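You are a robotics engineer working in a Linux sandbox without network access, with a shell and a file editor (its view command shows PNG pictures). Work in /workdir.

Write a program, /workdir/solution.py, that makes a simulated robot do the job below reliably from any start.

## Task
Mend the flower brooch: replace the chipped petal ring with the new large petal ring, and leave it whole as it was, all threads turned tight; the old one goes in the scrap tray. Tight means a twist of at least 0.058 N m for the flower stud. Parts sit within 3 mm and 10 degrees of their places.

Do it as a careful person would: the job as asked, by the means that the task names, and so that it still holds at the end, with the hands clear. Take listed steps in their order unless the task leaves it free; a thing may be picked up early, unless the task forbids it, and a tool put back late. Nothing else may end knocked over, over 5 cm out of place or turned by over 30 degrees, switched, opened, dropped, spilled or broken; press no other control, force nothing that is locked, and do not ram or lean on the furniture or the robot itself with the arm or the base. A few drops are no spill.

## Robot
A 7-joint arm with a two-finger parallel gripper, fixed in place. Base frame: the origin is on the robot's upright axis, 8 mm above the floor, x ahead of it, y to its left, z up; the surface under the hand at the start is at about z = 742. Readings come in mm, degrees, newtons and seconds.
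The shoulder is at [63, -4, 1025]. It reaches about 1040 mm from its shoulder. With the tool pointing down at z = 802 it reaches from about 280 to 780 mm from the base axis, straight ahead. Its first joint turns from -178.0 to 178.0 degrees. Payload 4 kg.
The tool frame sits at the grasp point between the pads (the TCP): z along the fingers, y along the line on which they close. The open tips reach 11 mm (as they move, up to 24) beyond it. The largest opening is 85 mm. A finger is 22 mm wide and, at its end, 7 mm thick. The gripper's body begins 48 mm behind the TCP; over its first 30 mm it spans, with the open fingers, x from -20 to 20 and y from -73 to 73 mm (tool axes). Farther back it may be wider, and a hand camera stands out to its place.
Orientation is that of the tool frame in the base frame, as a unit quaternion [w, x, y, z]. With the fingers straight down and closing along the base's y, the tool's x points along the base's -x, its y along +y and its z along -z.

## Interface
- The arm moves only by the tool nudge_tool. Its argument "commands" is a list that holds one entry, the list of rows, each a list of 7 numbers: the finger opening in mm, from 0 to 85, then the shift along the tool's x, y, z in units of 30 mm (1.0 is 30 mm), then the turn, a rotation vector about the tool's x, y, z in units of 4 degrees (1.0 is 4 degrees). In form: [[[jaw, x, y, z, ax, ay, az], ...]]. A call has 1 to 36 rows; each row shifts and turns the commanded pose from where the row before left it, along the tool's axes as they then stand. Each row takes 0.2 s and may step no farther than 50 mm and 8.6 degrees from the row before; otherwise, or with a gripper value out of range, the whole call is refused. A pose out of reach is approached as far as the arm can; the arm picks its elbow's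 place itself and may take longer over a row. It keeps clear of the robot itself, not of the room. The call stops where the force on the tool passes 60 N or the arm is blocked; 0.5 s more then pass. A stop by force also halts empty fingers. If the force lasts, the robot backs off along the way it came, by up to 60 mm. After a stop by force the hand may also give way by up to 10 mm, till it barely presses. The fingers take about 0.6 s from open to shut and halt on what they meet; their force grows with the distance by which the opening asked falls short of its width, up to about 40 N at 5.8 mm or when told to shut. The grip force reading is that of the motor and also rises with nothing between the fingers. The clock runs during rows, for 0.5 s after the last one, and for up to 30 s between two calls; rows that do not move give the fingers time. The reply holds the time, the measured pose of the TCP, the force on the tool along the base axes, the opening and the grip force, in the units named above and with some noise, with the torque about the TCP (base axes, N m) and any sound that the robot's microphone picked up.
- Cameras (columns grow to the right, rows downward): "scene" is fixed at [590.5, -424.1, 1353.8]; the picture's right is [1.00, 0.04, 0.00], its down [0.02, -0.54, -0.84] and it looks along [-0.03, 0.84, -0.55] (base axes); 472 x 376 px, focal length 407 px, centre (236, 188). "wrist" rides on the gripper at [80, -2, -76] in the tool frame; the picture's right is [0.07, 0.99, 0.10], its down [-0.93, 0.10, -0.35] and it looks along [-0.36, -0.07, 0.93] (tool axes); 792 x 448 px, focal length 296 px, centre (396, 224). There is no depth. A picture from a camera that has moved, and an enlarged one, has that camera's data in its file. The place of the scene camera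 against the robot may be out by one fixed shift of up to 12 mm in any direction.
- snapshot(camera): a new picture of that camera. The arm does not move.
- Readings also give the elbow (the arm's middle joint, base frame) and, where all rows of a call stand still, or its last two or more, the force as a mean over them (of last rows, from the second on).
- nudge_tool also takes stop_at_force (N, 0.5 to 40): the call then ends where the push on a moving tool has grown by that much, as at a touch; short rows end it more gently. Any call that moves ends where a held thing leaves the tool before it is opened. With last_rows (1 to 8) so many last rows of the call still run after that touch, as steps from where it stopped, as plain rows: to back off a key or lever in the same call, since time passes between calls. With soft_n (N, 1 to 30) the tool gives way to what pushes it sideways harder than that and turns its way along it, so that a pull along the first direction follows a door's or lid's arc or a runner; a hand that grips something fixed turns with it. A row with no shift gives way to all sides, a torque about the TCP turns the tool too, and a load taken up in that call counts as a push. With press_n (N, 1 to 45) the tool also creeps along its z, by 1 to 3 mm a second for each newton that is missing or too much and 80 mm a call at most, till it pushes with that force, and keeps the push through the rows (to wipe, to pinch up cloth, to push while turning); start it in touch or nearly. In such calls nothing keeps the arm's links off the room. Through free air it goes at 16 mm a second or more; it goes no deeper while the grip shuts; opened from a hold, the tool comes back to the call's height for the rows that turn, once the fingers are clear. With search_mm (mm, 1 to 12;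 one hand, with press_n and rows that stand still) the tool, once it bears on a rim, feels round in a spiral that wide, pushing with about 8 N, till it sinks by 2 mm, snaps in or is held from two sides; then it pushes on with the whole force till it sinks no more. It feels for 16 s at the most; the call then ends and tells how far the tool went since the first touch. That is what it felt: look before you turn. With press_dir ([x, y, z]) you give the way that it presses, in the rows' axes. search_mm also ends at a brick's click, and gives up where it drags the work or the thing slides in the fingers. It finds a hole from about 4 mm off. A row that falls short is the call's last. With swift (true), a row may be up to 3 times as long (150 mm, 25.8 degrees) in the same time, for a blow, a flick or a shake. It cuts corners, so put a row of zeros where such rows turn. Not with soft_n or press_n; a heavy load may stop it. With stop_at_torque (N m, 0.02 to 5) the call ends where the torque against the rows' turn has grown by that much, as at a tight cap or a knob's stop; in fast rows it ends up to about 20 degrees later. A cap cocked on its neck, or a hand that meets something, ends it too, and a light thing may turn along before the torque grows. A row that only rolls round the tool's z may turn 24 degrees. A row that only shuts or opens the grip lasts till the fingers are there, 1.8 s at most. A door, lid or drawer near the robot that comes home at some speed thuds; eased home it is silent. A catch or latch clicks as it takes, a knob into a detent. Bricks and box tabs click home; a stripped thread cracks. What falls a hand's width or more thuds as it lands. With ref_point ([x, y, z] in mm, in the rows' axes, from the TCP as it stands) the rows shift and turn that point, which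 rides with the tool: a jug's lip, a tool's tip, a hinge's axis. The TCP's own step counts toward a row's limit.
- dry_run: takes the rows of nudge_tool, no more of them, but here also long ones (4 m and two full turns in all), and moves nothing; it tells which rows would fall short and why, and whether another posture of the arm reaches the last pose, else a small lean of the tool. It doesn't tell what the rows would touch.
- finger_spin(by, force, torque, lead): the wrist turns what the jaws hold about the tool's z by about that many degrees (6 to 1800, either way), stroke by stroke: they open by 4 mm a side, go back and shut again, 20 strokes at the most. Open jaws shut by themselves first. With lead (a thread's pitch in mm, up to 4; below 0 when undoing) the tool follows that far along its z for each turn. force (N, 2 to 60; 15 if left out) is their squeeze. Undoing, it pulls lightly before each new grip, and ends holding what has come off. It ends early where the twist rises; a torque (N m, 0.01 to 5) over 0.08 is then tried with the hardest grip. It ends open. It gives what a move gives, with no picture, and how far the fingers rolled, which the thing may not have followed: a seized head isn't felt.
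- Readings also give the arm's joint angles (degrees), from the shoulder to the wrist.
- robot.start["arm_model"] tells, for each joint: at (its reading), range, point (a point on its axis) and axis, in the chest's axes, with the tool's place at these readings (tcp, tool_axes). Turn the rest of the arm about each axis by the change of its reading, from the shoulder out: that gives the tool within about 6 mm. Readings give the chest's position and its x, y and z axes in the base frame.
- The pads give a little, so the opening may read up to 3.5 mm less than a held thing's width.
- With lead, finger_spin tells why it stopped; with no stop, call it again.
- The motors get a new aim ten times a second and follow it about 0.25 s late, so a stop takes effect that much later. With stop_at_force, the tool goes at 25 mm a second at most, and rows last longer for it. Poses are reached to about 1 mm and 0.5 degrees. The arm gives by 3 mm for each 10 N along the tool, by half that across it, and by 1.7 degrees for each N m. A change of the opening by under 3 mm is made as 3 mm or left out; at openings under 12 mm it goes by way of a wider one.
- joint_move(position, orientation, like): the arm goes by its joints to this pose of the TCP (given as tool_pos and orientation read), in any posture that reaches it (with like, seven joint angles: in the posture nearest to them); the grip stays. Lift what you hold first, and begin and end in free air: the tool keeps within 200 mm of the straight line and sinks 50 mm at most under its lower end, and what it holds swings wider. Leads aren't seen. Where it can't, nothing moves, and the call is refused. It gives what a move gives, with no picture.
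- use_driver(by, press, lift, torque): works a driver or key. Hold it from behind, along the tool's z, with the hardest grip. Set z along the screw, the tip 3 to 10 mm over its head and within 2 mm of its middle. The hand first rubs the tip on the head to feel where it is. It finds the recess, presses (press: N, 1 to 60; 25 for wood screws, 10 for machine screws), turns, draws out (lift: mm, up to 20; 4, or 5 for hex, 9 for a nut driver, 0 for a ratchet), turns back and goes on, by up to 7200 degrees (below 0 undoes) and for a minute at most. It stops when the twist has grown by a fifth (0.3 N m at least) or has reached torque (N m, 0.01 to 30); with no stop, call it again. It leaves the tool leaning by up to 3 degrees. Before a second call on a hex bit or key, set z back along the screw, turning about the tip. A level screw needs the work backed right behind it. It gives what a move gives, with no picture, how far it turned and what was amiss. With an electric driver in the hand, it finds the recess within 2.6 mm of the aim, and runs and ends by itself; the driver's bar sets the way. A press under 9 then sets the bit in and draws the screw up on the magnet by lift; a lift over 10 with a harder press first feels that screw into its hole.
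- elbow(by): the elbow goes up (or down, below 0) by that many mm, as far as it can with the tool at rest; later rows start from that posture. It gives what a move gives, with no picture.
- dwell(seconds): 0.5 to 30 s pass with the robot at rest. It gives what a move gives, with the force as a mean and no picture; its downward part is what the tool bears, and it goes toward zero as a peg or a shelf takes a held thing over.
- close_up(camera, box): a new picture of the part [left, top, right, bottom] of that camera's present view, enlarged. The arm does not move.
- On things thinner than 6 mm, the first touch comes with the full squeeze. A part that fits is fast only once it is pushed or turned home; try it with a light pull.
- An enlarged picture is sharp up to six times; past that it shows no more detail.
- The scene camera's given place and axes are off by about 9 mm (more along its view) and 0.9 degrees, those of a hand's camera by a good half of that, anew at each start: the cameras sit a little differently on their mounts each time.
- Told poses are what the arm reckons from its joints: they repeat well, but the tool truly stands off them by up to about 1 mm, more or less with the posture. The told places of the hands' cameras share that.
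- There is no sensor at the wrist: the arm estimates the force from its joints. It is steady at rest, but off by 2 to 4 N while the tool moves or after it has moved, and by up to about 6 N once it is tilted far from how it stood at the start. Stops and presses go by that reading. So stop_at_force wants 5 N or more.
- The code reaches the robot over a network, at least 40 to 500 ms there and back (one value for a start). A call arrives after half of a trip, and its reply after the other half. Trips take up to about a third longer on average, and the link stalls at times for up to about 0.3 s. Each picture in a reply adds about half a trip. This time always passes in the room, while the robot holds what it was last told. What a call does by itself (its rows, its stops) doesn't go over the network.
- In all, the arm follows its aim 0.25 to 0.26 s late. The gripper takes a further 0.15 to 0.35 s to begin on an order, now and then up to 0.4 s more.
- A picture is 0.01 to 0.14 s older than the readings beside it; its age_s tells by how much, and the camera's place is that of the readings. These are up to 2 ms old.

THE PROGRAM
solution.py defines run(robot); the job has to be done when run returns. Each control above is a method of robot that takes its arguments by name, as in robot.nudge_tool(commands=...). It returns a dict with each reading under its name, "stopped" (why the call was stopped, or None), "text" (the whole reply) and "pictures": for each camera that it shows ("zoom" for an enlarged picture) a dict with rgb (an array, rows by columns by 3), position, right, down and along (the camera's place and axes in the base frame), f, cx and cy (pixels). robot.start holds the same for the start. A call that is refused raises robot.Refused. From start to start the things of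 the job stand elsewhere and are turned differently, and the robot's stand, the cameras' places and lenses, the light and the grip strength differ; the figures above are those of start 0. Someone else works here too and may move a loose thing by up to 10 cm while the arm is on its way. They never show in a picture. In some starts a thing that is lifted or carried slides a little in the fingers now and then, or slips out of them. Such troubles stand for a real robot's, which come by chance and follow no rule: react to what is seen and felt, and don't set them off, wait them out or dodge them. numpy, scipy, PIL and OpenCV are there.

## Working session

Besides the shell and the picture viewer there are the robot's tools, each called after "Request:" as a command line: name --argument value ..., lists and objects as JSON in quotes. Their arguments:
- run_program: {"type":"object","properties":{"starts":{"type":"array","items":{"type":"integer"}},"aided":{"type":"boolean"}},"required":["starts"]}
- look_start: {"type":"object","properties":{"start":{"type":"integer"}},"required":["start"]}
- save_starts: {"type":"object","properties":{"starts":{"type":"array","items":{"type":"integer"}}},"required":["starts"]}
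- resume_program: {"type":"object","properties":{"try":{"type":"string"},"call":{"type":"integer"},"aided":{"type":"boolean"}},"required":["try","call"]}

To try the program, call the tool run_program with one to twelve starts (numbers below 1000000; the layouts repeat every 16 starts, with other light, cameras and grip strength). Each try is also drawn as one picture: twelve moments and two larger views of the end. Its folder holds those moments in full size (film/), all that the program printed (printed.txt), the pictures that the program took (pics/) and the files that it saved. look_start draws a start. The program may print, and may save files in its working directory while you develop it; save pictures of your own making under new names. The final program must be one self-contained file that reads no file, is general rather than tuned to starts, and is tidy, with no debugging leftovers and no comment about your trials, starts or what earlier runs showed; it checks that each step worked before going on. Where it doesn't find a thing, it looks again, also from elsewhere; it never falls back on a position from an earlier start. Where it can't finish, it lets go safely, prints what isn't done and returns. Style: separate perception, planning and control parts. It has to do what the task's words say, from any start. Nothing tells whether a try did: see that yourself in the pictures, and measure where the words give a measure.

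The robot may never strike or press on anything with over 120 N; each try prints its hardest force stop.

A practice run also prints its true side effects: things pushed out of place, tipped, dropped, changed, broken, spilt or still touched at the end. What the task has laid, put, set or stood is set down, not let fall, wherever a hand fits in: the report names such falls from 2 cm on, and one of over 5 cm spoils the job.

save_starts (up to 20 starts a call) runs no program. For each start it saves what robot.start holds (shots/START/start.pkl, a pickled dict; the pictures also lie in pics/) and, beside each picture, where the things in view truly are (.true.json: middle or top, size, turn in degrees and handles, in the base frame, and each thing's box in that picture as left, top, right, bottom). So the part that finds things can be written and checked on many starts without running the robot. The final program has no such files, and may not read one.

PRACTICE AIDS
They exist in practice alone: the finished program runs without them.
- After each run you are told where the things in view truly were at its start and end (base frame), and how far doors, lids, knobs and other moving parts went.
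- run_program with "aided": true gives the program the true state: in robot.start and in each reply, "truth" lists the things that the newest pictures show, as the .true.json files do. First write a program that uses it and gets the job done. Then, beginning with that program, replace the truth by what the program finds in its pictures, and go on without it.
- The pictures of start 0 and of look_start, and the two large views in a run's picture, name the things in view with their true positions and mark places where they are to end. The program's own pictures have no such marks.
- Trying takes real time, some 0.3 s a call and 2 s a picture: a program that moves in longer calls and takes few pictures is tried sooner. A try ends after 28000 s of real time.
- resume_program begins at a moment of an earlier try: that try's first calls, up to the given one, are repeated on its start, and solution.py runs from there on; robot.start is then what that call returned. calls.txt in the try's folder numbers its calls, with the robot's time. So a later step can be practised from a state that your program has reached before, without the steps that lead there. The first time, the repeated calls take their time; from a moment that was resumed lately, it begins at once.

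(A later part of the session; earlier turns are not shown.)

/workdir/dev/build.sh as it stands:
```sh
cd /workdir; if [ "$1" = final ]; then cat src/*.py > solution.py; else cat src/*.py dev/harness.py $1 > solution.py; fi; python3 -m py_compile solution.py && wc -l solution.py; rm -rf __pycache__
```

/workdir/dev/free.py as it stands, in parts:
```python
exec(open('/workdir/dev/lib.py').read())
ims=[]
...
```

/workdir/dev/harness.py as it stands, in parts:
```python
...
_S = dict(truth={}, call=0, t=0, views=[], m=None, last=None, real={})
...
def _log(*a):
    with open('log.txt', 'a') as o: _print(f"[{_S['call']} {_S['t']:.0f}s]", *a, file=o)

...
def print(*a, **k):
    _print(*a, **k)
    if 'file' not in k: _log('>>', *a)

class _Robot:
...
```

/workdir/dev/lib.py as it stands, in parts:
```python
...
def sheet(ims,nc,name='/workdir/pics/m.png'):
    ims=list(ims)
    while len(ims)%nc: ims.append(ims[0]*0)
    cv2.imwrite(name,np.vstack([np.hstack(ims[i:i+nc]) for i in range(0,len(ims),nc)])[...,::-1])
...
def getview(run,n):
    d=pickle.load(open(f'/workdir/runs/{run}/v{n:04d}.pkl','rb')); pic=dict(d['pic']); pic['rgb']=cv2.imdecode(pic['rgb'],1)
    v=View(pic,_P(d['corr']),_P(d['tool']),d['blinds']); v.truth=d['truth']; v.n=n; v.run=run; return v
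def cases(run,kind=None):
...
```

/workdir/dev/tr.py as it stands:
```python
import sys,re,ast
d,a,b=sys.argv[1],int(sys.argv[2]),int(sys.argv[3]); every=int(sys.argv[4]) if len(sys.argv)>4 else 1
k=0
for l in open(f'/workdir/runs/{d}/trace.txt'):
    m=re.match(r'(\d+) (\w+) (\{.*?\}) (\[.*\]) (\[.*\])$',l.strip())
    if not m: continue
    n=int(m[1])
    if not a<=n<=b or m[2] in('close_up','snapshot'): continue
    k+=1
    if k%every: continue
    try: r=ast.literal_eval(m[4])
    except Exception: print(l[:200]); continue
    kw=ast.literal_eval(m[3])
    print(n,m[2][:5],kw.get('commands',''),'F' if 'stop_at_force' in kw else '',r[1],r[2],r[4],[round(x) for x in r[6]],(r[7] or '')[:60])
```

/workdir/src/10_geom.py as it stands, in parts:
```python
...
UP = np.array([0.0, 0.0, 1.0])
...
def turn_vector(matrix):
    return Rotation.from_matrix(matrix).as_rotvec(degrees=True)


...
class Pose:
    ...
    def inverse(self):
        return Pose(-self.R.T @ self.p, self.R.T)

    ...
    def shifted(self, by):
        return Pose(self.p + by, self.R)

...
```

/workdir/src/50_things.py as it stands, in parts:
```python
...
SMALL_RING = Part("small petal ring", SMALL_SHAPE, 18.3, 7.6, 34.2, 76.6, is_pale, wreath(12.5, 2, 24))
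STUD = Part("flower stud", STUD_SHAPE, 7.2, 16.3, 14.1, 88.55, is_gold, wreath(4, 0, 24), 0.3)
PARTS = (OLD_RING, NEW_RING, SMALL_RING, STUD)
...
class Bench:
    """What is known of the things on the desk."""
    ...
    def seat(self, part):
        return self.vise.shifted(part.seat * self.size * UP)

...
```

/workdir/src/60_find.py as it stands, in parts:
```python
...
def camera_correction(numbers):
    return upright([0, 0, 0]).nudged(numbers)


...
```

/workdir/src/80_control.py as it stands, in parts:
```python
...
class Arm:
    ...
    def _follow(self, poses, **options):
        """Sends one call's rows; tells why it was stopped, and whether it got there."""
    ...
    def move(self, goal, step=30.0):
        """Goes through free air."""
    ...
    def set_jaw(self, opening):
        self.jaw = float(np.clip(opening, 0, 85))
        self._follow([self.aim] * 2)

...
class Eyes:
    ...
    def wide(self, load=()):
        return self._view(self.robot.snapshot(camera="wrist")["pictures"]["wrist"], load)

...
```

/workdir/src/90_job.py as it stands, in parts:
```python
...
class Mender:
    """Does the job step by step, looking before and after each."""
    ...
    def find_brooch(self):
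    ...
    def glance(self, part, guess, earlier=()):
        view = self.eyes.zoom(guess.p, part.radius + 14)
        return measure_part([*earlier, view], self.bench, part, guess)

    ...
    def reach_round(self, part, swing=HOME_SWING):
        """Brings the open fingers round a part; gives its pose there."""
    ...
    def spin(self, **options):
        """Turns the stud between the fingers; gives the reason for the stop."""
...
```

```bash
cd /workdir; for i in 0 1 2 3 5 6 7 8; do tail -1 runs/010_start$i/log.txt; done; for i in 0 1 2 5; do echo "== $i"; grep -m1 -B5 -A7 '>> Trying' runs/010_start$i/log.txt | cut -c1-200; done; grep -h ' spin' runs/010_start3/log.txt | cut -c1-200
```

```text
[283 932s] END real 1040 cpu 73 {'dwell': 0.8, 'snapshot': 9.8, 'nudge_tool': 410.4, 'joint_move': 4.7, 'close_up': 41.6, 'finger_spin': 493.7}
[234 763s] END real 885 cpu 25 {'dwell': 0.8, 'snapshot': 5.8, 'nudge_tool': 339.0, 'joint_move': 4.8, 'close_up': 42.7, 'finger_spin': 464.2}
[260 824s] END real 998 cpu 46 {'dwell': 0.8, 'snapshot': 6.9, 'nudge_tool': 350.8, 'joint_move': 4.8, 'close_up': 36.9, 'finger_spin': 550.0}
[307 912s] END real 1025 cpu 72 {'dwell': 0.7, 'snapshot': 10.9, 'nudge_tool': 424.5, 'joint_move': 4.9, 'close_up': 45.1, 'finger_spin': 464.3}
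[152 568s] END real 639 cpu 69 {'dwell': 0.8, 'snapshot': 23.1, 'nudge_tool': 249.8, 'joint_move': 6.2, 'close_up': 15.4, 'finger_spin': 268.2}
[245 745s] END real 908 cpu 39 {'dwell': 0.8, 'snapshot': 5.2, 'nudge_tool': 330.0, 'joint_move': 5.8, 'close_up': 35.4, 'finger_spin': 487.6}
[226 675s] END real 830 cpu 47 {'dwell': 0.7, 'snapshot': 5.4, 'nudge_tool': 324.6, 'joint_move': 4.6, 'close_up': 32.5, 'finger_spin': 413.7}
[203 616s] END real 760 cpu 30 {'dwell': 0.8, 'snapshot': 4.3, 'nudge_tool': 268.8, 'joint_move': 4.4, 'close_up': 30.8, 'finger_spin': 416.5}
== 0
[102 403s]   meas small [99, 102] [583.6 286.2 816.7] yaw -34.3 tilt 0.7 [0.89, 0.87]  ERR [-0.4  0.2 -1.3] yaw -0.3 (true yaw -34.0 tilt 0)
[102 403s] PICK small petal ring
[108 413s]   meas small [108] [583.4 286.3 849.2] yaw -34.4 tilt 0.9 [0.82] HELD [-0.4 -0.2 22.1] tilt 0.3 w 33.6 ERR [ 0.4  0.3 -0.8] yaw -0.4 (true yaw -34.0 tilt 0)
[108 413s] SET_DOWN [525.2 477.7 742.4]
[110 417s]    ! nudge_tool stopped in row 8: the held thing left the tool; the commanded pose is now the measured one []
[110 417s] >> Trying again: the arm was stopped: stopped in row 8: the held thing left the tool; the commanded pose is now the measured one.
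[110 417s] RECOVER
[115 423s]   meas chipped [112, 115] [583.7 286.1 809.4] yaw -34.3 tilt 0.1 [0.79, 0.7]  ERR [-0.3  0.1 -0.6] yaw -0.3 (true yaw -34.0 tilt 0)
[115 423s] PICK chipped petal ring
[121 447s]   meas chipped [121] [583.8 285.8 841.9] yaw -35.0 tilt 0.6 [0.75] HELD [ 0.3 -0.1 18.8] tilt 0.6 w 49.6 ERR [-0.2 -0.2 -0.1] yaw -0.0 (true yaw -35.0 tilt 0)
[124 451s]   box scrap tray 124 [388.8 403.4 742.4] yaw 121.0 tilt 0.0 ERR [ -0.2   0.4 -10.6] yaw -0.0 (true yaw -59.0 tilt 0)
[124 451s] SET_DOWN [388.8 403.4 746.4]
[127 458s]   meas chipped [127] [388.6 402.6 781.2] yaw 130.1 tilt 0.7 [0.81] HELD [ 0.4  0.3 18.9] tilt 0.2 w 49.6 ERR [ 0.6 -0.4  0.2] yaw 0.1 (true yaw 130.0 tilt 0)
== 1
[200 557s]   meas flower [198, 200] [501.2 263.  851.5] yaw 135.0 tilt 0.2 [0.7, 0.71]  ERR [ 0.2 -0.  -0.5] yaw -12.0 (true yaw 102.0 tilt 0)
[200 557s] SCREW
[206 635s] spin {'by': 1800, 'lead': 0.7, 'force': 15, 'torque': 0.1} 1020.0 6 None 22.0 []
[211 642s]   meas flower [209, 211] [501.5 263.1 849. ] yaw 135.0 tilt 0.3 [0.7, 0.71]  ERR [ 0.5  0.1 -1. ] yaw 18.0 (true yaw 162.0 tilt 0)
[211 642s] SCREW
[216 655s] >> Trying again: something is in the way at the flower stud.
[216 655s] RECOVER
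[221 665s]   meas flower [219, 221] [501.2 262.5 850.2] yaw 135.0 tilt 1.5 [0.73, 0.72]  ERR [ 0.2 -0.5  0.2] yaw 18.0 (true yaw 162.0 tilt 0)
[221 665s] SCREW
[227 752s] spin {'by': 1800, 'lead': 0.7, 'force': 15, 'torque': 0.1} 993.0 7 the twist at the wrist rose to the torque asked for 23.0 []
[233 760s]   meas flower [231, 233] [501.2 263.  847.2] yaw 135.0 tilt 0.2 [0.74, 0.71]  ERR [ 0.2 -0.  -0.8] yaw 14.0 (true yaw -149.0 tilt 0)
[234 763s] >> The brooch is mended.
[234 763s] END real 885 cpu 25 {'dwell': 0.8, 'snapshot': 5.8, 'nudge_tool': 339.0, 'joint_move': 4.8, 'close_up': 42.7, 'finger_spin': 464.2}
== 2
[148 470s]   meas new [148] [504.6 459.7 863. ] yaw -15.6 tilt 0.6 [0.8] HELD [-0.6  0.5 20.3] tilt 0.9 w 48.8 ERR [-0.4  0.7  0. ] yaw -0.6 (true yaw -60.0 tilt 0)
[150 479s]   lower -> -0.5 F [1.1, 0.9, 2.3]
[153 482s]   meas new [153] [505.  459.7 821.4] yaw -15.6 tilt 0.2 [0.77]  ERR [-1.   0.7  0.4] yaw -0.6 (true yaw -60.0 tilt 0)
[159 490s]   meas small [156, 159] [358.5 597.  758.2] yaw 20.2 tilt 0.1 [0.94, 0.94]  ERR [-0.5 -0.   0.2] yaw 0.2 (true yaw 20.0 tilt 0)
[159 490s] PICK small petal ring
[164 497s] >> Trying again: something is in the way at the small petal ring.
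[164 497s] RECOVER
[170 504s]   meas small [167, 170] [358.8 597.  758.1] yaw 20.2 tilt 0.1 [0.95, 0.94]  ERR [-0.2  0.   0.1] yaw 0.2 (true yaw 20.0 tilt 0)
[170 504s] PICK small petal ring
[179 517s]   meas small [179] [358.1 597.5 789.8] yaw 20.2 tilt 1.4 [0.86] HELD [-1.1  0.6 23.6] tilt 1.1 w 33.3 ERR [-0.9  0.5 -1.2] yaw 0.2 (true yaw 20.0 tilt 0)
[179 517s] MOUNT
[185 525s]   meas small [185] [504.2 458.3 861.8] yaw -15.5 tilt 0.2 [0.84] HELD [-0.4  0.2 23. ] tilt 0.8 w 33.3 ERR [-0.8  0.3 -0.2] yaw -0.5 (true yaw -15.0 tilt 1)
[188 533s]   lower -> -0.7 F [0.8, 2.8, 1.0]
== 5
[81 369s]   lower -> 0.1 F [0.3, -1.0, 0.5]
[84 372s]   meas flower [84] [636.9 259.3 761.2] yaw 49.8 tilt 0.1 [0.87]  ERR [-0.1  0.3 -0.8] yaw -21.2 (true yaw -64.0 tilt 0)
[90 380s]   meas small [87, 90] [536.1 333.7 830.1] yaw -7.2 tilt 0.9 [0.91, 0.87]  ERR [ 0.1 -0.3  0.1] yaw -0.2 (true yaw -7.0 tilt 0)
[90 380s] PICK small petal ring
[95 388s]    ! nudge_tool stopped in row 2: the held thing left the tool; the commanded pose is now the measured one []
[96 391s] >> Trying again: the small petal ring is not in the fingers.
[96 391s] RECOVER
[99 394s]   spot chipped 99 30 [] TRUE [536.0, 334.0, 822.0] yaw -7.0 tilt 0
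[101 402s]   spot chipped 101 350 [] TRUE [536.0, 334.0, 822.0] yaw -7.0 tilt 0
[103 412s]   spot chipped 103 350 [] TRUE [536.0, 334.0, 822.0] yaw -7.0 tilt 0
[105 417s]   spot chipped 105 350 [] TRUE [536.0, 334.0, 822.0] yaw -7.0 tilt 0
[107 423s]   spot chipped 107 350 [] TRUE [536.0, 334.0, 822.0] yaw -7.0 tilt 0
[109 428s]   spot chipped 109 350 [] TRUE [536.0, 334.0, 822.0] yaw -7.0 tilt 0
[54 176s] spin {'by': -1800, 'lead': -0.7, 'force': 25} -830.0 5 None 21.4 []
[82 296s] spin {'by': -1800, 'lead': -0.7, 'force': 25} -830.0 5 None 21.4 []
[107 401s] spin {'by': -1800, 'lead': -0.7, 'force': 25} -650.0 4 it has come off its thread and is still held 13.9 []
[237 608s] spin {'by': 200, 'lead': 0.7, 'force': 15, 'torque': 0.1} 200.0 2 None 22.1 []
[255 712s] spin {'by': 1800, 'lead': 0.7, 'force': 15, 'torque': 0.1} 1010.0 6 None 21.4 []
[273 818s] spin {'by': 1800, 'lead': 0.7, 'force': 15, 'torque': 0.1} 1010.0 6 None 22.1 []
[295 879s] spin {'by': 1800, 'lead': 0.7, 'force': 15, 'torque': 0.1} 53.0 2 the twist at the wrist rose to the torque asked for 21.4 []
```

```bash
cd /workdir && awk -F'[][ ]' '$2>=150 && $2<=235' runs/010_start0/log.txt | cut -c1-230 | head -24; python3 dev/tr.py 010_start0 104 111; echo; python3 dev/tr.py 010_start5 93 97; echo; python3 dev/tr.py 010_start3 25 66 2;  python3 dev/tr.py 010_start1 214 217; python3 dev/tr.py 010_start2 162 164; grep -c '!' runs/010*/log.txt
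```

```text
[153 497s]   meas new [153] [583.3 284.7 850.5] yaw 10.5 tilt 0.1 [0.74] HELD [ 0.3 -0.1 19.7] tilt 0.3 w 49.6 ERR [ 0.3 -0.3 -0.5] yaw -0.5 (true yaw -34.0 tilt 0)
[156 507s]   lower -> -0.4 F [-0.7, 0.1, 1.0]
[159 510s]   meas new [159] [583.7 285.8 810. ] yaw 10.7 tilt 0.6 [0.74]  ERR [ 0.7 -0.2 -0. ] yaw -0.3 (true yaw -34.0 tilt 0)
[162 514s]   spot small 162 30 [] TRUE [451.0, 577.0, 746.0] yaw 122.0 tilt 0
[164 522s]   spot small 164 350 [array([453.6, 576.9, 746. ])] TRUE [451.0, 577.0, 746.0] yaw 122.0 tilt 0
[169 535s]   meas small [166, 169] [451.3 577.  745.4] yaw -13.6 tilt 0.2 [0.95, 0.94]  ERR [ 0.3  0.  -0.6] yaw -0.6 (true yaw 122.0 tilt 0)
[169 535s] PICK small petal ring
[178 550s]   meas small [178] [450.6 577.7 777.6] yaw -13.6 tilt 0.6 [0.83] HELD [-0.2  0.2 22.4] tilt 0.2 w 33.6 ERR [-0.4  0.7 -0.4] yaw -0.6 (true yaw 122.0 tilt 0)
[178 550s] MOUNT
[184 558s]   meas small [184] [582.6 285.3 849.4] yaw -34.3 tilt 0.4 [0.82] HELD [-0.  -0.3 22. ] tilt 0.5 w 33.6 ERR [ 0.6  0.3 -0.6] yaw -0.3 (true yaw 101.0 tilt 1)
[186 565s]   lower -> -0.5 F [-0.9, 0.0, 0.6]
[189 568s]   meas small [189] [583.1 285.5 817.3] yaw -34.4 tilt 0.2 [0.89]  ERR [ 0.1 -0.5 -0.7] yaw -0.4 (true yaw 101.0 tilt 0)
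[195 575s]   meas flower [192, 195] [561.1 409.7 749.9] yaw 0.0 tilt 0.7 [0.79, 0.82]  ERR [ 0.1  0.7 -0.1] yaw 12.0 (true yaw 168.0 tilt 0)
[195 575s] PICK flower stud
[201 585s]   meas flower [201] [560.7 410.  781.3] yaw 0.0 tilt 0.2 [0.69] HELD [ 0.2 -0.  19.3] tilt 0.7 w 13.9 ERR [-0.3 -0.  -0.7] yaw 12.0 (true yaw 168.0 tilt 0)
[201 585s] MOUNT
[207 598s]   meas flower [207] [582.9 285.2 853. ] yaw -164.7 tilt 0.3 [0.66] HELD [ 0.1 -0.  19.2] tilt 0.8 w 13.9 ERR [-0.1 -0.8 -1. ] yaw 12.3 (true yaw 3.0 tilt 0)
[209 604s]   lower -> -0.5 F [-0.9, 0.2, -0.1]
[210 604s]   meas flower [210] [583.3 285.4 833.4] yaw -164.7 tilt 0.2 [0.67] HELD [ 0.   0.2 19.1] tilt 0.4 w 13.9 ERR [ 0.3 -0.6 -0.6] yaw 12.3 (true yaw 3.0 tilt 0)
[210 604s] SCREW
[211 615s] spin {'by': 200, 'lead': 0.7, 'force': 15, 'torque': 0.1} 200.0 2 None 21.6 []
[215 619s]   spot flower 215 30 [] TRUE [583.0, 286.0, 833.0] yaw 163.0 tilt 0
[217 628s]   spot flower 217 350 [array([582.9, 285.5, 835.2]), array([608.7, 286.2, 762. ])] TRUE [583.0, 286.0, 833.0] yaw 163.0 tilt 0
[219 638s]   spot flower 219 30 [] TRUE [583.0, 286.0, 833.0] yaw 163.0 tilt 0
104 nudge (3, 46.50997539244105)  [583.2, 285.7, 852.9] [-0.6, -0.9, 0.2] 46.4 [39, 49, 22, 69, -19, 65, -118] 
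105 nudge (7, 46.50997539244105) F [583.2, 285.8, 838.5] [-0.3, -0.3, 1.2] 46.4 [39, 50, 22, 70, -20, 63, -118] 
106 nudge (2, 29.50997539244105)  [583.3, 285.7, 838.9] [-0.5, -0.5, 1.2] 33.6 [39, 50, 22, 70, -20, 63, -118] 
107 nudge (12, 29.50997539244105)  [583.1, 285.6, 871.3] [-0.9, 0.9, -0.5] 33.6 [39, 48, 23, 68, -19, 67, -118] 
109 nudge (2, 29.50997539244105)  [583.5, 285.6, 882.0] [-1.5, 0.1, 0.7] 33.6 [39, 47, 23, 67, -18, 68, -119] 
110 nudge (8, 29.50997539244105)  [525.5, 477.3, 882.8] [-0.7, 0.8, 0.0] 27.6 [50, 58, 16, 43, -14, 80, -108] stopped in row 8: the held thing left the tool; the commande
111 nudge (7, 29.50997539244105)  [580.2, 335.3, 883.0] [-0.3, 0.4, 0.5] 29.2 [41, 50, 19, 60, -15, 72, -110] 

93 nudge (1, 46.992643543531635)  [536.5, 334.6, 866.5] [-0.3, -0.2, 2.0] 46.7 [44, 46, 17, 71, -13, 64, -101] 
94 nudge (7, 46.992643543531635) F [536.3, 334.4, 852.7] [0.0, 0.4, 2.0] 46.7 [44, 47, 17, 72, -13, 63, -101] 
95 nudge (2, 29.992643543531635)  [537.6, 334.5, 855.6] [0.3, 0.2, 1.5] 30.1 [44, 47, 17, 72, -13, 63, -101] stopped in row 2: the held thing left the tool; the commande
96 nudge (12, 29.992643543531635)  [537.8, 335.5, 887.7] [0.2, -0.8, -0.3] 30.1 [44, 45, 18, 69, -13, 67, -101] 
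97 nudge (2, 29.992643543531635)  [537.7, 335.4, 893.6] [0.8, -0.6, -0.4] 30.1 [44, 45, 18, 69, -13, 68, -101] 

28 nudge (6, 85.0)  [554.9, 227.9, 891.9] [-0.6, 0.3, -0.1] 85.1 [36, 40, 21, 79, -15, 63, -108] 
32 nudge (35, 85.0)  [578.2, 224.6, 892.3] [-0.8, -0.5, 0.0] 85.1 [35, 43, 22, 74, -16, 66, -108] 
36 nudge (3, 85.0)  [565.4, 281.3, 892.2] [-1.0, 0.2, 0.1] 85.1 [40, 44, 21, 71, -16, 68, -109] 
39 nudge (4, 36.805578409376835)  [588.9, 216.0, 820.6] [-0.4, -0.1, -0.4] 37.3 [38, 50, 30, 78, -26, 59, -139] 
42 nudge (6, 36.805578409376835)  [550.0, 178.1, 1002.4] [-0.1, -0.7, -0.2] 37.3 [34, 32, 24, 73, -13, 78, -105] 
46 nudge (4, 36.805578409376835)  [550.0, 177.8, 893.0] [0.8, 0.3, -0.7] 37.3 [34, 38, 24, 85, -16, 61, -107] 
49 nudge (2, 26.80557840937683)  [550.1, 178.1, 892.4] [-0.4, -0.4, -0.7] 27.1 [34, 38, 24, 85, -16, 61, -107] 
51 nudge (2, 26.80557840937683)  [550.9, 178.4, 883.0] [0.2, 0.1, -0.9] 27.1 [29, 38, 16, 85, -11, 59, -81] 
53 nudge (7, 26.80557840937683) F [550.6, 178.5, 859.2] [-1.6, 1.2, 0.1] 27.1 [29, 40, 15, 86, -12, 56, -81] 
55 nudge (5, 21.4)  [550.4, 178.9, 889.1] [0.3, -0.1, -0.9] 21.4 [-9, 49, -56, 83, 42, 70, 167] 
57 nudge (36, 21.4)  [554.6, 222.9, 893.2] [-0.4, -0.9, -0.9] 21.4 [33, 39, 16, 80, -11, 63, -80] 
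60 nudge (35, 21.4)  [549.9, 178.4, 1002.3] [-1.8, -0.6, -0.5] 21.4 [-2, 37, -42, 72, 24, 80, 132] 
64 nudge (2, 21.4)  [552.2, 227.7, 893.8] [1.1, -0.6, -0.1] 21.4 [38, 40, 24, 80, -17, 64, -107] 
214 nudge (3, 27.316541889486587)  [500.5, 264.1, 882.7] [-1.0, 0.3, -1.2] 27.4 [20, 38, -19, 86, 14, 58, 83] 
215 nudge (1, 27.316541889486587)  [501.2, 263.0, 882.9] [-0.1, 1.7, 0.8] 27.4 [19, 38, -19, 86, 14, 58, 83] 
216 nudge (7, 27.316541889486587) F [502.1, 263.5, 880.2] [0.5, -1.3, 0.5] 27.4 [19, 38, -19, 86, 14, 58, 83] stopped in row 3: the force on the tool changed by as much a
217 nudge (2, 27.316541889486587)  [501.7, 262.9, 899.0] [2.8, -0.2, 1.2] 27.4 [19, 37, -20, 85, 14, 60, 83] 
162 nudge (1, 46.14464725775342)  [359.0, 596.3, 794.4] [1.6, 0.1, -1.6] 46.7 [67, 63, 11, 49, -10, 69, -106] 
163 nudge (1, 46.14464725775342)  [358.6, 597.5, 794.8] [2.6, 1.5, -2.0] 46.7 [67, 63, 11, 49, -10, 69, -106] 
164 nudge (7, 46.14464725775342) F [358.5, 597.7, 788.9] [-0.3, 1.3, -1.0] 46.7 [67, 63, 11, 49, -10, 69, -106] stopped in row 5: the force on the tool changed by as much a
runs/010_start0/log.txt:1
runs/010_start1/log.txt:0
runs/010_start2/log.txt:0
runs/010_start3/log.txt:0
runs/010_start5/log.txt:1
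runs/010_start6/log.txt:0
runs/010_start7/log.txt:0
runs/010_start8/log.txt:0
```

```bash
cd /workdir && python3 - <<'E'
exec(open('/workdir/dev/lib.py').read())
v=getview('010_start5',90); c=[c for c in cases('010_start5','measure') if c['views'][-1]==90][0]
corr=v.told.inverse()@v.camera; b=c['bench']
print(np.r_[corr.p,turn_vector(corr.R)].round(3).tolist(),b.size,b.vise.p,b.vise.yaw)
E
cat > dev/state.py <<'E'
# prints python source that rebuilds the Mender's knowledge at a call of a run
exec(open('/workdir/dev/lib.py').read())
r,n=sys.argv[1],int(sys.argv[2])
c=[c for c in cases(r) if max(c['views'])<=n and c['kind']!='free'][-1]; v=getview(r,c['views'][-1]); corr=v.told.inverse()@v.camera; b=c['bench']
f=lambda p:'None' if p is None else 'camera_correction(np.array(%s))'%np.r_[p.p,turn_vector(p.R)].round(3).tolist()
print(f'''
def _restore(robot):
    m=Mender(_Robot(robot)); _S['m']=m
    m.eyes.correction={f(corr)}
    m.bench=Bench({b.size},{f(b.vise)},{f(b.tray)},{f(b.holder)})
    m.bench.places={{{", ".join(f"PARTS[{PARTS.index(k)}]: {f(p)}" for k,p in b.places.items())}}}
    return m
''')
E
python3 dev/state.py 010_start5 94 > dev/x2.py; cat >> dev/x2.py <<'E'
def run(robot):
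    m=_restore(robot); a=m.arm; b=m.bench; P=SMALL_RING
    def st(tag):
        r=_S['last']; _log(tag,a.pose.p-b.seat(P).p,r['ft_force'],r['grip_width'],r['gripper_force'],r['stopped'])
    st('start'); h0=a.pose
    for dz,sq in ((0,4),(0,4),(0,1.5),(0,8),(-1,4),(-2,4),(-3,4),(1,4),(2,4),(3,4)):
        a.move(h0.shifted(dz*UP),2); st(f'--- dz {dz} sq {sq}')
        a.set_jaw(P.width*b.size-sq); st('shut'); m.glance(P,b.seat(P))
        a._follow([a.aim]*8); st('wait')
        a.set_jaw(47); a.move(h0.shifted(10*UP),5)
E
sh dev/build.sh dev/x2.py
```

```text
[-2.12, 6.248, -1.492, -0.143, 0.08, -0.412] 0.9939369457172992 [535.29 333.84 753.16] -7.204505222965247
1409 solution.py
```

Request:
resume_program --try "010_start5" --call 94 --aided true

```text
start 5: the program ran to its end; ended at 483 s after 62 calls; force stops 0; side effects: the hand isn't clear of brooch chipped; picture: runs/011_start5/film.png
truly, at the start (base frame, mm): brooch vise middle [536.0, 334.0, 797.0], turned -7.0 degrees; large petal ring middle [721.0, 127.0, 769.0], turned -86.0 degrees; small petal ring middle [536.0, 334.0, 830.0], turned -7.0 degrees; flower stud middle [536.0, 334.0, 841.0], turned -7.0 degrees; chipped petal ring middle [536.0, 334.0, 822.0], turned -7.0 degrees; brooch scrap top [497.0, 531.0, 757.0], turned -55.0 degrees; petal holder middle [733.0, 157.0, 762.0], turned -53.0 degrees
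truly, at the end (base frame, mm): brooch vise middle [536.0, 334.0, 797.0], turned -7.0 degrees; large petal ring middle [721.0, 127.0, 769.0], turned -86.0 degrees; small petal ring middle [536.0, 334.0, 830.0], turned -7.0 degrees; flower stud middle [637.0, 259.0, 762.0], turned -64.0 degrees; chipped petal ring middle [536.0, 334.0, 822.0], turned -7.0 degrees; brooch scrap top [497.0, 531.0, 757.0], turned -55.0 degrees; scrap tray middle [497.0, 531.0, 764.0], turned -55.0 degrees; petal holder middle [733.0, 157.0, 762.0], turned -53.0 degrees
truly, parts that move: label printer power button slides from 0 (shut) to 2 (open) mm: -0 at the start, -0 to -0 on the way, -0 at the end; label printer print button slides from 0 (shut) to 2 (open) mm: -0 at the start, -0 to -0 on the way, -0 at the end
```

```bash
cd /workdir && d=$(ls -d runs/* | tail -1); echo $d; cut -c1-170 $d/log.txt; cat > dev/vw.py <<'E'
exec(open('/workdir/dev/lib.py').read())
r=sys.argv[1]; nc=int(sys.argv[2]); sc=float(sys.argv[3]); ns=[int(x) for x in sys.argv[4:]] or [int(f[-8:-4]) for f in sorted(glob.glob(f'/workdir/runs/{r}/v*.pkl'))]
ims=[]
for n in ns:
    im=cv2.resize(getview(r,n).rgb,None,fx=sc,fy=sc,interpolation=cv2.INTER_AREA); cv2.putText(im,str(n),(2,14),0,.5,(0,255,255)); ims.append(im)
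sheet(ims,nc)
E
python3 dev/vw.py $(basename $d) 4 0.55
```

```text
runs/011_start5
[2 387s] start [ 1.   0.4 23.9] [0.0, 0.3, 2.3] 46.7 0.3 None
[3 389s] --- dz 0 sq 4 [ 1.   0.4 23.9] [-0.1, 0.5, 2.1] 46.7 0.1 None
[4 390s]    ! nudge_tool stopped in row 2: the held thing left the tool; the commanded pose is now the measured one []
[4 390s] shut [ 1.6  0.3 25.4] [0.6, 0.3, 3.6] 30.1 0.1 stopped in row 2: the held thing left the tool; the commanded pose is now the measured one
[5 390s]   meas small [5] [535.7 334.4 830.1] yaw -6.2 tilt 11.8 [0.85]  ERR [-0.3  0.4 -0.9] yaw -0.2 (true yaw -6.0 tilt 12)
[6 393s] wait [ 1.5  0.3 25.5] [0.0, 0.3, 1.1] 30.1 0.0 None
[9 398s] --- dz 0 sq 4 [ 1.3 -0.  23.9] [-0.2, 0.4, 0.9] 46.7 0.1 None
[10 400s] shut [ 1.7 -0.  25.5] [0.8, -0.2, 2.5] 30.4 0.0 None
[11 400s]   meas small [11] [535.6 334.4 829.7] yaw -6.6 tilt 10.1 [0.85]  ERR [-0.4  0.4 -0.3] yaw -0.6 (true yaw -6.0 tilt 10)
[12 403s] wait [ 1.4 -0.1 25. ] [0.9, -0.2, 2.0] 30.4 0.0 None
[15 408s] --- dz 0 sq 1.5 [ 1.3 -0.  23.8] [0.0, 0.5, 0.3] 47.2 0.0 None
[16 410s]    ! nudge_tool stopped in row 1: the held thing left the tool; the commanded pose is now the measured one []
[16 410s] shut [ 3.2  0.6 27. ] [0.4, -0.4, -0.5] 32.8 0.6 stopped in row 1: the held thing left the tool; the commanded pose is now the measured one
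[17 410s]   meas small [17] [536.1 334.  829.3] yaw -8.9 tilt 2.2 [0.85]  ERR [ 0.1  0.  -0.7] yaw 0.1 (true yaw -9.0 tilt 2)
[18 413s] wait [ 3.2  0.6 26.8] [0.5, -0.4, -0.4] 32.8 0.1 None
[21 418s] --- dz 0 sq 8 [ 1.3  0.8 23.6] [0.5, -1.0, 1.0] 46.7 0.0 None
[22 419s] shut [ 2.8  1.5 26.3] [2.0, 0.1, 2.4] 26.4 1.6 None
[23 419s]   meas small [23] [535.6 334.1 829.8] yaw -8.5 tilt 9.0 [0.84]  ERR [-0.4  0.1 -0.2] yaw -0.5 (true yaw -8.0 tilt 9)
[24 422s] wait [ 2.8  1.5 26.3] [2.1, 0.0, 2.2] 26.4 1.2 None
[27 427s] --- dz -1 sq 4 [ 0.8  0.3 23. ] [0.0, -1.5, 0.3] 47.2 0.1 None
[28 429s] shut [ 0.9  0.3 23.2] [-0.1, -1.3, 0.6] 33.9 18.3 None
[29 429s]   meas small [29] [536.1 334.5 828.6] yaw -7.7 tilt 0.7 [0.83]  ERR [ 0.1  0.5 -1.4] yaw 0.3 (true yaw -8.0 tilt 0)
[30 432s] wait [ 0.9  0.3 23.2] [0.1, -1.4, 0.5] 33.9 18.5 None
[33 437s] --- dz -2 sq 4 [ 0.9 -0.  22.4] [0.0, -0.5, 1.4] 47.2 0.1 None
[34 439s] shut [ 1.  -0.2 21.8] [-0.3, -0.7, 1.4] 33.9 18.5 None
[35 439s]   meas small [35] [535.9 334.5 828.6] yaw -7.6 tilt 0.7 [0.83]  ERR [-0.1  0.5 -1.4] yaw 0.4 (true yaw -8.0 tilt 0)
[36 442s] wait [ 1.  -0.2 21.8] [-0.2, -0.7, 1.6] 33.9 18.5 None
[39 447s] --- dz -3 sq 4 [ 1.  -0.4 20.8] [0.5, -1.5, 1.1] 46.7 0.0 None
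[40 449s] shut [ 1.  -0.4 20.9] [0.5, -1.5, 1.1] 33.9 18.4 None
[41 449s]   meas small [41] [536.2 334.5 828.8] yaw -7.1 tilt 0.5 [0.82]  ERR [ 0.2  0.5 -1.2] yaw -0.1 (true yaw -7.0 tilt 0)
[42 452s] wait [ 1.1 -0.4 20.9] [0.7, -1.7, 1.1] 33.9 18.4 None
[45 457s] --- dz 1 sq 4 [ 1.  -0.4 25.2] [0.1, -0.5, 1.5] 46.7 0.0 None
[46 459s] shut [ 1.7 -0.3 26.6] [-0.8, -0.1, 3.7] 30.4 0.6 None
[47 459s]   meas small [47] [535.8 333.9 829.2] yaw -6.9 tilt 2.5 [0.85]  ERR [-0.2 -0.1 -0.8] yaw 0.1 (true yaw -7.0 tilt 2)
[48 462s] wait [ 1.7 -0.4 26.6] [-0.9, -0.2, 3.8] 30.4 1.0 None
[51 466s] --- dz 2 sq 4 [ 1.5 -0.8 25.8] [-0.1, 0.2, 1.3] 47.2 0.0 None
[52 468s] shut [ 1.6 -0.7 26.9] [-0.4, -0.1, 3.1] 30.4 1.0 None
[53 468s]   meas small [53] [535.9 334.  829.4] yaw -7.3 tilt 1.6 [0.85]  ERR [-0.1 -0.  -0.6] yaw -0.3 (true yaw -7.0 tilt 2)
[54 471s] wait [ 1.6 -0.8 26.9] [-0.6, -0.1, 3.3] 30.4 1.1 None
[57 476s] --- dz 3 sq 4 [ 1.6 -1.  26.7] [-0.2, 0.2, 0.6] 47.2 0.0 None
[58 477s] shut [ 1.3 -0.9 26.9] [-1.1, 0.1, 1.3] 30.4 0.4 None
[59 477s]   meas small [59] [536.1 334.2 829.2] yaw -7.0 tilt 0.3 [0.86]  ERR [ 0.1  0.2 -0.8] yaw -0.0 (true yaw -7.0 tilt 0)
[60 480s] wait [ 1.4 -1.  26.9] [-1.1, 0.3, 1.0] 30.4 0.1 None
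```

View /workdir/pics/m.png

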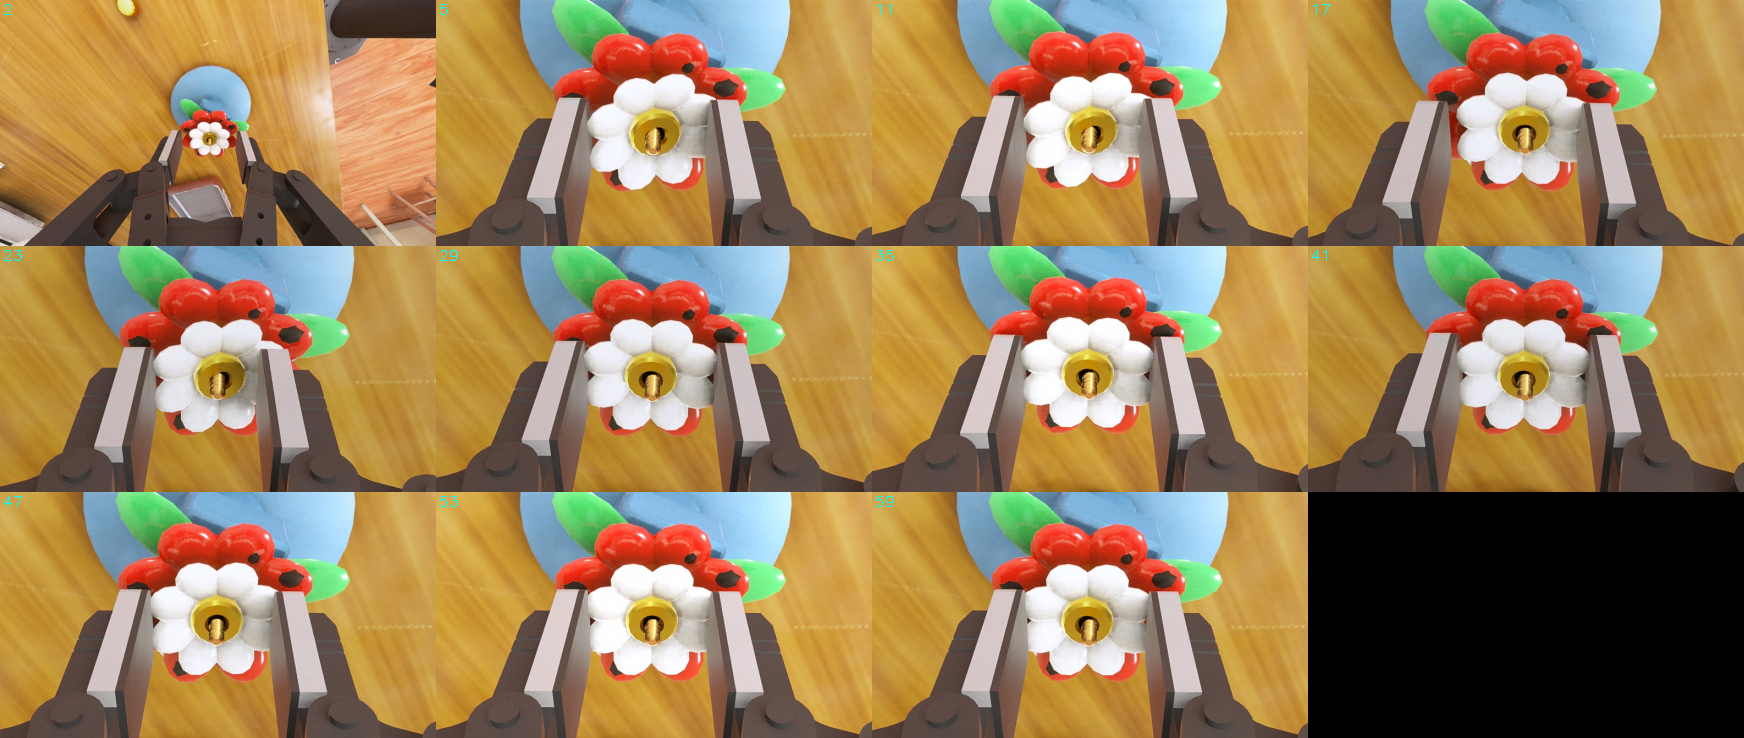

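```bash
cd /workdir && cat > dev/x3.py <<'E'

def run(robot):
    m=Mender(_Robot(robot)); m.find_brooch(); a=m.arm
    def tr(tag):
        m.eyes.wide(); T=_S['truth']; _log('TR',tag,[(T[k]['yaw']) for k in ('flower stud','small petal ring','chipped petal ring','brooch vise')],T['brooch vise']['centre'])
    m.bench.places[STUD]=m.bench.seat(STUD)
    tr('start')
    m.reach_round(STUD,0); a.spin(by=-120,lead=-0.7,force=25); tr('loose')
    for t in (0.03,0.045,0.06,0.08,0.1,0.1,0.12,0.15,0.2,0.3):
        a.move(a.aim.shifted(20*UP)); m.reach_round(STUD,60)
        a.spin(by=600 if t==0.03 else 120,lead=0.7,force=15,torque=t); tr(t)
    a.move(a.aim.shifted(80*UP))
E
sh dev/build.sh dev/x3.py
```

```text
1403 solution.py
```

Request:
run_program --starts '[4,9,7]' --aided true

```text
start 4: the program ran to its end; ended at 244 s after 99 calls; force stops 0; side effects: none; picture: runs/012_start4/film.png
truly, at the start (base frame, mm): brooch vise middle [511.0, 437.0, 795.0], turned -91.0 degrees; large petal ring middle [647.0, 244.0, 768.0], turned -29.0 degrees; small petal ring middle [511.0, 437.0, 828.0], turned -91.0 degrees; flower stud middle [511.0, 437.0, 840.0], turned -91.0 degrees; chipped petal ring middle [511.0, 437.0, 820.0], turned -91.0 degrees; brooch scrap top [331.0, 502.0, 755.0], turned -55.0 degrees; petal holder middle [646.0, 258.0, 760.0], turned -35.0 degrees; scrap tray middle [331.0, 502.0, 762.0], turned -55.0 degrees
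truly, at the end (base frame, mm): brooch vise middle [511.0, 437.0, 795.0], turned -91.0 degrees; large petal ring middle [647.0, 244.0, 768.0], turned -29.0 degrees; small petal ring middle [511.0, 437.0, 828.0], turned -92.0 degrees; flower stud middle [511.0, 437.0, 840.0], turned -127.0 degrees; chipped petal ring middle [511.0, 437.0, 820.0], turned -91.0 degrees; brooch scrap top [331.0, 502.0, 755.0], turned -55.0 degrees; scrap tray middle [331.0, 502.0, 762.0], turned -55.0 degrees; petal holder middle [646.0, 258.0, 760.0], turned -35.0 degrees; label printer power button middle [649.0, 764.0, 839.0], slid to -0.0 (shut 0.0, open 2.0); leaflet middle [851.0, 596.0, 946.0], turned -39.0 degrees; label printer middle [687.0, 756.0, 794.0], turned -39.0 degrees; label printer lid middle [722.0, 800.0, 849.0], turned to -0.0 degrees (shut 0.0, open 100.0)
truly, parts that move: label printer print button slides from 0 (shut) to 2 (open) mm: -0 at the start, -0 to -0 on the way, -0 at the end; label printer power button slides from 0 (shut) to 2 (open) mm: -0 at the start, -0 to -0 on the way, -0 at the end; label printer lid turns from 0 (shut) to 100 (open) degrees: -0 at the start, -0 to -0 on the way, -0 at the end; code scanner power button slides from 0 (shut) to 2 (open) mm: -0 at the start, -0 to -0 on the way, -0 at the end

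start 9: the program ran to its end; ended at 243 s after 96 calls; force stops 0; side effects: none; picture: runs/012_start9/film.png
truly, at the start (base frame, mm): brooch vise middle [488.0, 478.0, 787.0], turned -31.0 degrees; large petal ring middle [594.0, 212.0, 750.0], turned 142.0 degrees; small petal ring middle [488.0, 478.0, 819.0], turned -31.0 degrees; flower stud middle [488.0, 478.0, 830.0], turned -31.0 degrees; chipped petal ring middle [488.0, 478.0, 811.0], turned -31.0 degrees; brooch scrap top [343.0, 570.0, 748.0], turned -33.0 degrees; scrap tray middle [343.0, 570.0, 755.0], turned -33.0 degrees
truly, at the end (base frame, mm): brooch vise middle [488.0, 478.0, 787.0], turned -48.0 degrees; large petal ring middle [594.0, 212.0, 750.0], turned 142.0 degrees; small petal ring middle [488.0, 478.0, 819.0], turned -50.0 degrees; flower stud middle [488.0, 478.0, 830.0], turned -92.0 degrees; chipped petal ring middle [488.0, 478.0, 811.0], turned -49.0 degrees; brooch scrap top [343.0, 570.0, 748.0], turned -33.0 degrees; scrap tray middle [343.0, 570.0, 755.0], turned -33.0 degrees; petal holder middle [650.0, 382.0, 752.0], turned -74.0 degrees; label printer print button middle [689.0, 743.0, 832.0], slid to -0.0 (shut 0.0, open 2.0); label printer power button middle [639.0, 789.0, 832.0], slid to -0.0 (shut 0.0, open 2.0); leaflet middle [828.0, 606.0, 939.0], turned -43.0 degrees; label printer middle [677.0, 779.0, 787.0], turned -43.0 degrees; label printer lid middle [715.0, 819.0, 842.0], turned to -0.0 degrees (shut 0.0, open 100.0)
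truly, parts that move: label printer print button slides from 0 (shut) to 2 (open) mm: -0 at the start, -0 to -0 on the way, -0 at the end; label printer power button slides from 0 (shut) to 2 (open) mm: -0 at the start, -0 to -0 on the way, -0 at the end; label printer lid turns from 0 (shut) to 100 (open) degrees: -0 at the start, -0 to -0 on the way, -0 at the end

start 7: the program ran to its end; ended at 246 s after 96 calls; force stops 0; side effects: none; picture: runs/012_start7/film.png
truly, at the start (base frame, mm): brooch vise middle [456.0, 444.0, 792.0], turned -78.0 degrees; large petal ring middle [544.0, 281.0, 764.0], turned -5.0 degrees; small petal ring middle [456.0, 444.0, 826.0], turned -78.0 degrees; flower stud middle [456.0, 444.0, 839.0], turned -78.0 degrees; chipped petal ring middle [456.0, 444.0, 818.0], turned -78.0 degrees; brooch scrap top [265.0, 520.0, 751.0], turned -48.0 degrees; scrap tray middle [265.0, 520.0, 758.0], turned -48.0 degrees; petal holder middle [563.0, 306.0, 756.0], turned -46.0 degrees
truly, at the end (base frame, mm): brooch vise middle [456.0, 444.0, 792.0], turned -78.0 degrees; large petal ring middle [544.0, 281.0, 764.0], turned -5.0 degrees; small petal ring middle [456.0, 444.0, 826.0], turned -80.0 degrees; flower stud middle [456.0, 444.0, 839.0], turned -118.0 degrees; chipped petal ring middle [456.0, 444.0, 818.0], turned -79.0 degrees; brooch scrap top [265.0, 520.0, 751.0], turned -48.0 degrees; petal holder middle [563.0, 306.0, 756.0], turned -46.0 degrees; scrap tray middle [265.0, 520.0, 758.0], turned -48.0 degrees; label printer print button middle [631.0, 722.0, 835.0], slid to -0.0 (shut 0.0, open 2.0); label printer power button middle [578.0, 765.0, 835.0], slid to -0.0 (shut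 0.0, open 2.0); leaflet middle [789.0, 604.0, 942.0], turned -41.0 degrees; label printer middle [617.0, 757.0, 790.0], turned -39.0 degrees; label printer lid middle [652.0, 800.0, 845.0], turned to -0.0 degrees (shut 0.0, open 100.0); label roll middle [651.0, 798.0, 793.0], turned -129.0 degrees
truly, parts that move: label printer print button slides from 0 (shut) to 2 (open) mm: -0 at the start, -0 to -0 on the way, -0 at the end; label printer power button slides from 0 (shut) to 2 (open) mm: -0 at the start, -0 to -0 on the way, -0 at the end; label printer lid turns from 0 (shut) to 100 (open) degrees: -0 at the start, -0 to -0 on the way, -0 at the end
```

```bash
cd /workdir && for d in runs/012*; do echo $d; grep -e TR -e spin $d/log.txt | sed -E "s/\{'by.*15, //; s/the twist at the wrist//" | cut -c1-170 | paste - -; done
```

```text
runs/012_start4
[23 38s] TR start [-91.0, -91.0, -91.0, -91.0] [511.0, 437.0, 795.0]	[31 61s] spin {'by': -120, 'lead': -0.7, 'force': 25} -120.0 2 None 22.4 []
[32 61s] TR loose [29.0, -91.0, -91.0, -91.0] [511.0, 437.0, 795.0]	[39 85s] spin 'torque': 0.03} 73.0 3  rose to the torque asked for 21.7 []
[40 85s] TR 0.03 [-72.0, -91.0, -91.0, -91.0] [511.0, 437.0, 795.0]	[47 106s] spin 'torque': 0.045} 2.0 2  rose to the torque asked for 22.0 []
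[48 106s] TR 0.045 [-74.0, -91.0, -91.0, -91.0] [511.0, 437.0, 795.0]	[53 123s] spin 'torque': 0.06} 2.0 2  rose to the torque asked for 22.4 []
[54 123s] TR 0.06 [-87.0, -91.0, -91.0, -91.0] [511.0, 437.0, 795.0]	[59 140s] spin 'torque': 0.08} 2.0 2  rose to the torque asked for 22.0 []
[60 140s] TR 0.08 [-104.0, -91.0, -91.0, -91.0] [511.0, 437.0, 795.0]	[65 156s] spin 'torque': 0.1} 2.0 2  rose to the torque asked for 21.7 []
[66 156s] TR 0.1 [-104.0, -91.0, -91.0, -91.0] [511.0, 437.0, 795.0]	[71 173s] spin 'torque': 0.1} 2.0 2  rose to the torque asked for 21.7 []
[72 173s] TR 0.1 [-105.0, -91.0, -91.0, -91.0] [511.0, 437.0, 795.0]	[77 190s] spin 'torque': 0.12} 2.0 2  rose to the torque asked for 21.7 []
[78 190s] TR 0.12 [-108.0, -91.0, -91.0, -91.0] [511.0, 437.0, 795.0]	[83 207s] spin 'torque': 0.15} 2.0 2  rose to the torque asked for 21.7 []
[84 207s] TR 0.15 [-115.0, -91.0, -91.0, -91.0] [511.0, 437.0, 795.0]	[89 224s] spin 'torque': 0.2} 11.0 2  rose to the torque asked for 21.7 []
[90 224s] TR 0.2 [-123.0, -91.0, -91.0, -91.0] [511.0, 437.0, 795.0]	[97 242s] spin 'torque': 0.3} 120.0 2 None 22.8 []
[98 242s] TR 0.3 [-127.0, -92.0, -91.0, -91.0] [511.0, 437.0, 795.0]	
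runs/012_start7
[23 39s] TR start [-78.0, -78.0, -78.0, -78.0] [456.0, 444.0, 792.0]	[28 59s] spin {'by': -120, 'lead': -0.7, 'force': 25} -120.0 2 None 22.9 []
[29 59s] TR loose [42.0, -78.0, -78.0, -78.0] [456.0, 444.0, 792.0]	[36 84s] spin 'torque': 0.03} 71.0 3  rose to the torque asked for 22.6 []
[37 84s] TR 0.03 [-59.0, -79.0, -78.0, -78.0] [456.0, 444.0, 792.0]	[44 105s] spin 'torque': 0.045} 2.0 2  rose to the torque asked for 22.9 []
[45 105s] TR 0.045 [-69.0, -79.0, -79.0, -78.0] [456.0, 444.0, 792.0]	[50 123s] spin 'torque': 0.06} 2.0 2  rose to the torque asked for 22.9 []
[51 123s] TR 0.06 [-77.0, -79.0, -79.0, -78.0] [456.0, 444.0, 792.0]	[56 140s] spin 'torque': 0.08} 2.0 2  rose to the torque asked for 23.7 []
[57 140s] TR 0.08 [-88.0, -79.0, -79.0, -78.0] [456.0, 444.0, 792.0]	[62 157s] spin 'torque': 0.1} 2.0 2  rose to the torque asked for 22.6 []
[63 157s] TR 0.1 [-98.0, -79.0, -79.0, -79.0] [456.0, 444.0, 792.0]	[68 174s] spin 'torque': 0.1} 2.0 2  rose to the torque asked for 22.6 []
[69 174s] TR 0.1 [-97.0, -79.0, -79.0, -79.0] [456.0, 444.0, 792.0]	[74 192s] spin 'torque': 0.12} 2.0 2  rose to the torque asked for 22.6 []
[75 192s] TR 0.12 [-96.0, -79.0, -79.0, -78.0] [456.0, 444.0, 792.0]	[80 209s] spin 'torque': 0.15} 2.0 2  rose to the torque asked for 22.6 []
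[81 209s] TR 0.15 [-101.0, -79.0, -79.0, -78.0] [456.0, 444.0, 792.0]	[86 226s] spin 'torque': 0.2} 12.0 2  rose to the torque asked for 23.3 []
[87 226s] TR 0.2 [-110.0, -79.0, -79.0, -78.0] [456.0, 444.0, 792.0]	[94 245s] spin 'torque': 0.3} 120.0 2 None 23.3 []
[95 245s] TR 0.3 [-118.0, -80.0, -79.0, -78.0] [456.0, 444.0, 792.0]	
runs/012_start9
[23 39s] TR start [-31.0, -31.0, -31.0, -31.0] [488.0, 478.0, 787.0]	[30 61s] spin {'by': -120, 'lead': -0.7, 'force': 25} -120.0 2 None 21.6 []
[31 61s] TR loose [90.0, -30.0, -30.0, -31.0] [488.0, 478.0, 787.0]	[38 85s] spin 'torque': 0.03} 74.0 3  rose to the torque asked for 21.3 []
[39 85s] TR 0.03 [-14.0, -31.0, -31.0, -31.0] [488.0, 478.0, 787.0]	[46 106s] spin 'torque': 0.045} 2.0 2  rose to the torque asked for 21.6 []
[47 106s] TR 0.045 [-20.0, -31.0, -31.0, -30.0] [488.0, 478.0, 787.0]	[52 123s] spin 'torque': 0.06} 2.0 2  rose to the torque asked for 22.1 []
[53 123s] TR 0.06 [-27.0, -31.0, -31.0, -30.0] [488.0, 478.0, 787.0]	[58 140s] spin 'torque': 0.08} 2.0 2  rose to the torque asked for 22.1 []
[59 140s] TR 0.08 [-36.0, -31.0, -31.0, -30.0] [488.0, 478.0, 787.0]	[64 157s] spin 'torque': 0.1} 2.0 2  rose to the torque asked for 21.3 []
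[65 157s] TR 0.1 [-52.0, -31.0, -31.0, -30.0] [488.0, 478.0, 787.0]	[70 173s] spin 'torque': 0.1} 1.0 2  rose to the torque asked for 21.3 []
[71 173s] TR 0.1 [-49.0, -31.0, -31.0, -30.0] [488.0, 478.0, 787.0]	[76 191s] spin 'torque': 0.12} 2.0 2  rose to the torque asked for 21.3 []
[77 191s] TR 0.12 [-50.0, -31.0, -31.0, -30.0] [488.0, 478.0, 787.0]	[82 208s] spin 'torque': 0.15} 2.0 2  rose to the torque asked for 21.3 []
[83 208s] TR 0.15 [-53.0, -31.0, -31.0, -30.0] [488.0, 478.0, 787.0]	[88 226s] spin 'torque': 0.2} 2.0 2  rose to the torque asked for 21.3 []
[89 226s] TR 0.2 [-62.0, -31.0, -31.0, -30.0] [488.0, 478.0, 787.0]	[94 242s] spin 'torque': 0.3} 120.0 2 None 21.6 []
[95 242s] TR 0.3 [-92.0, -50.0, -49.0, -48.0] [488.0, 478.0, 787.0]	
```

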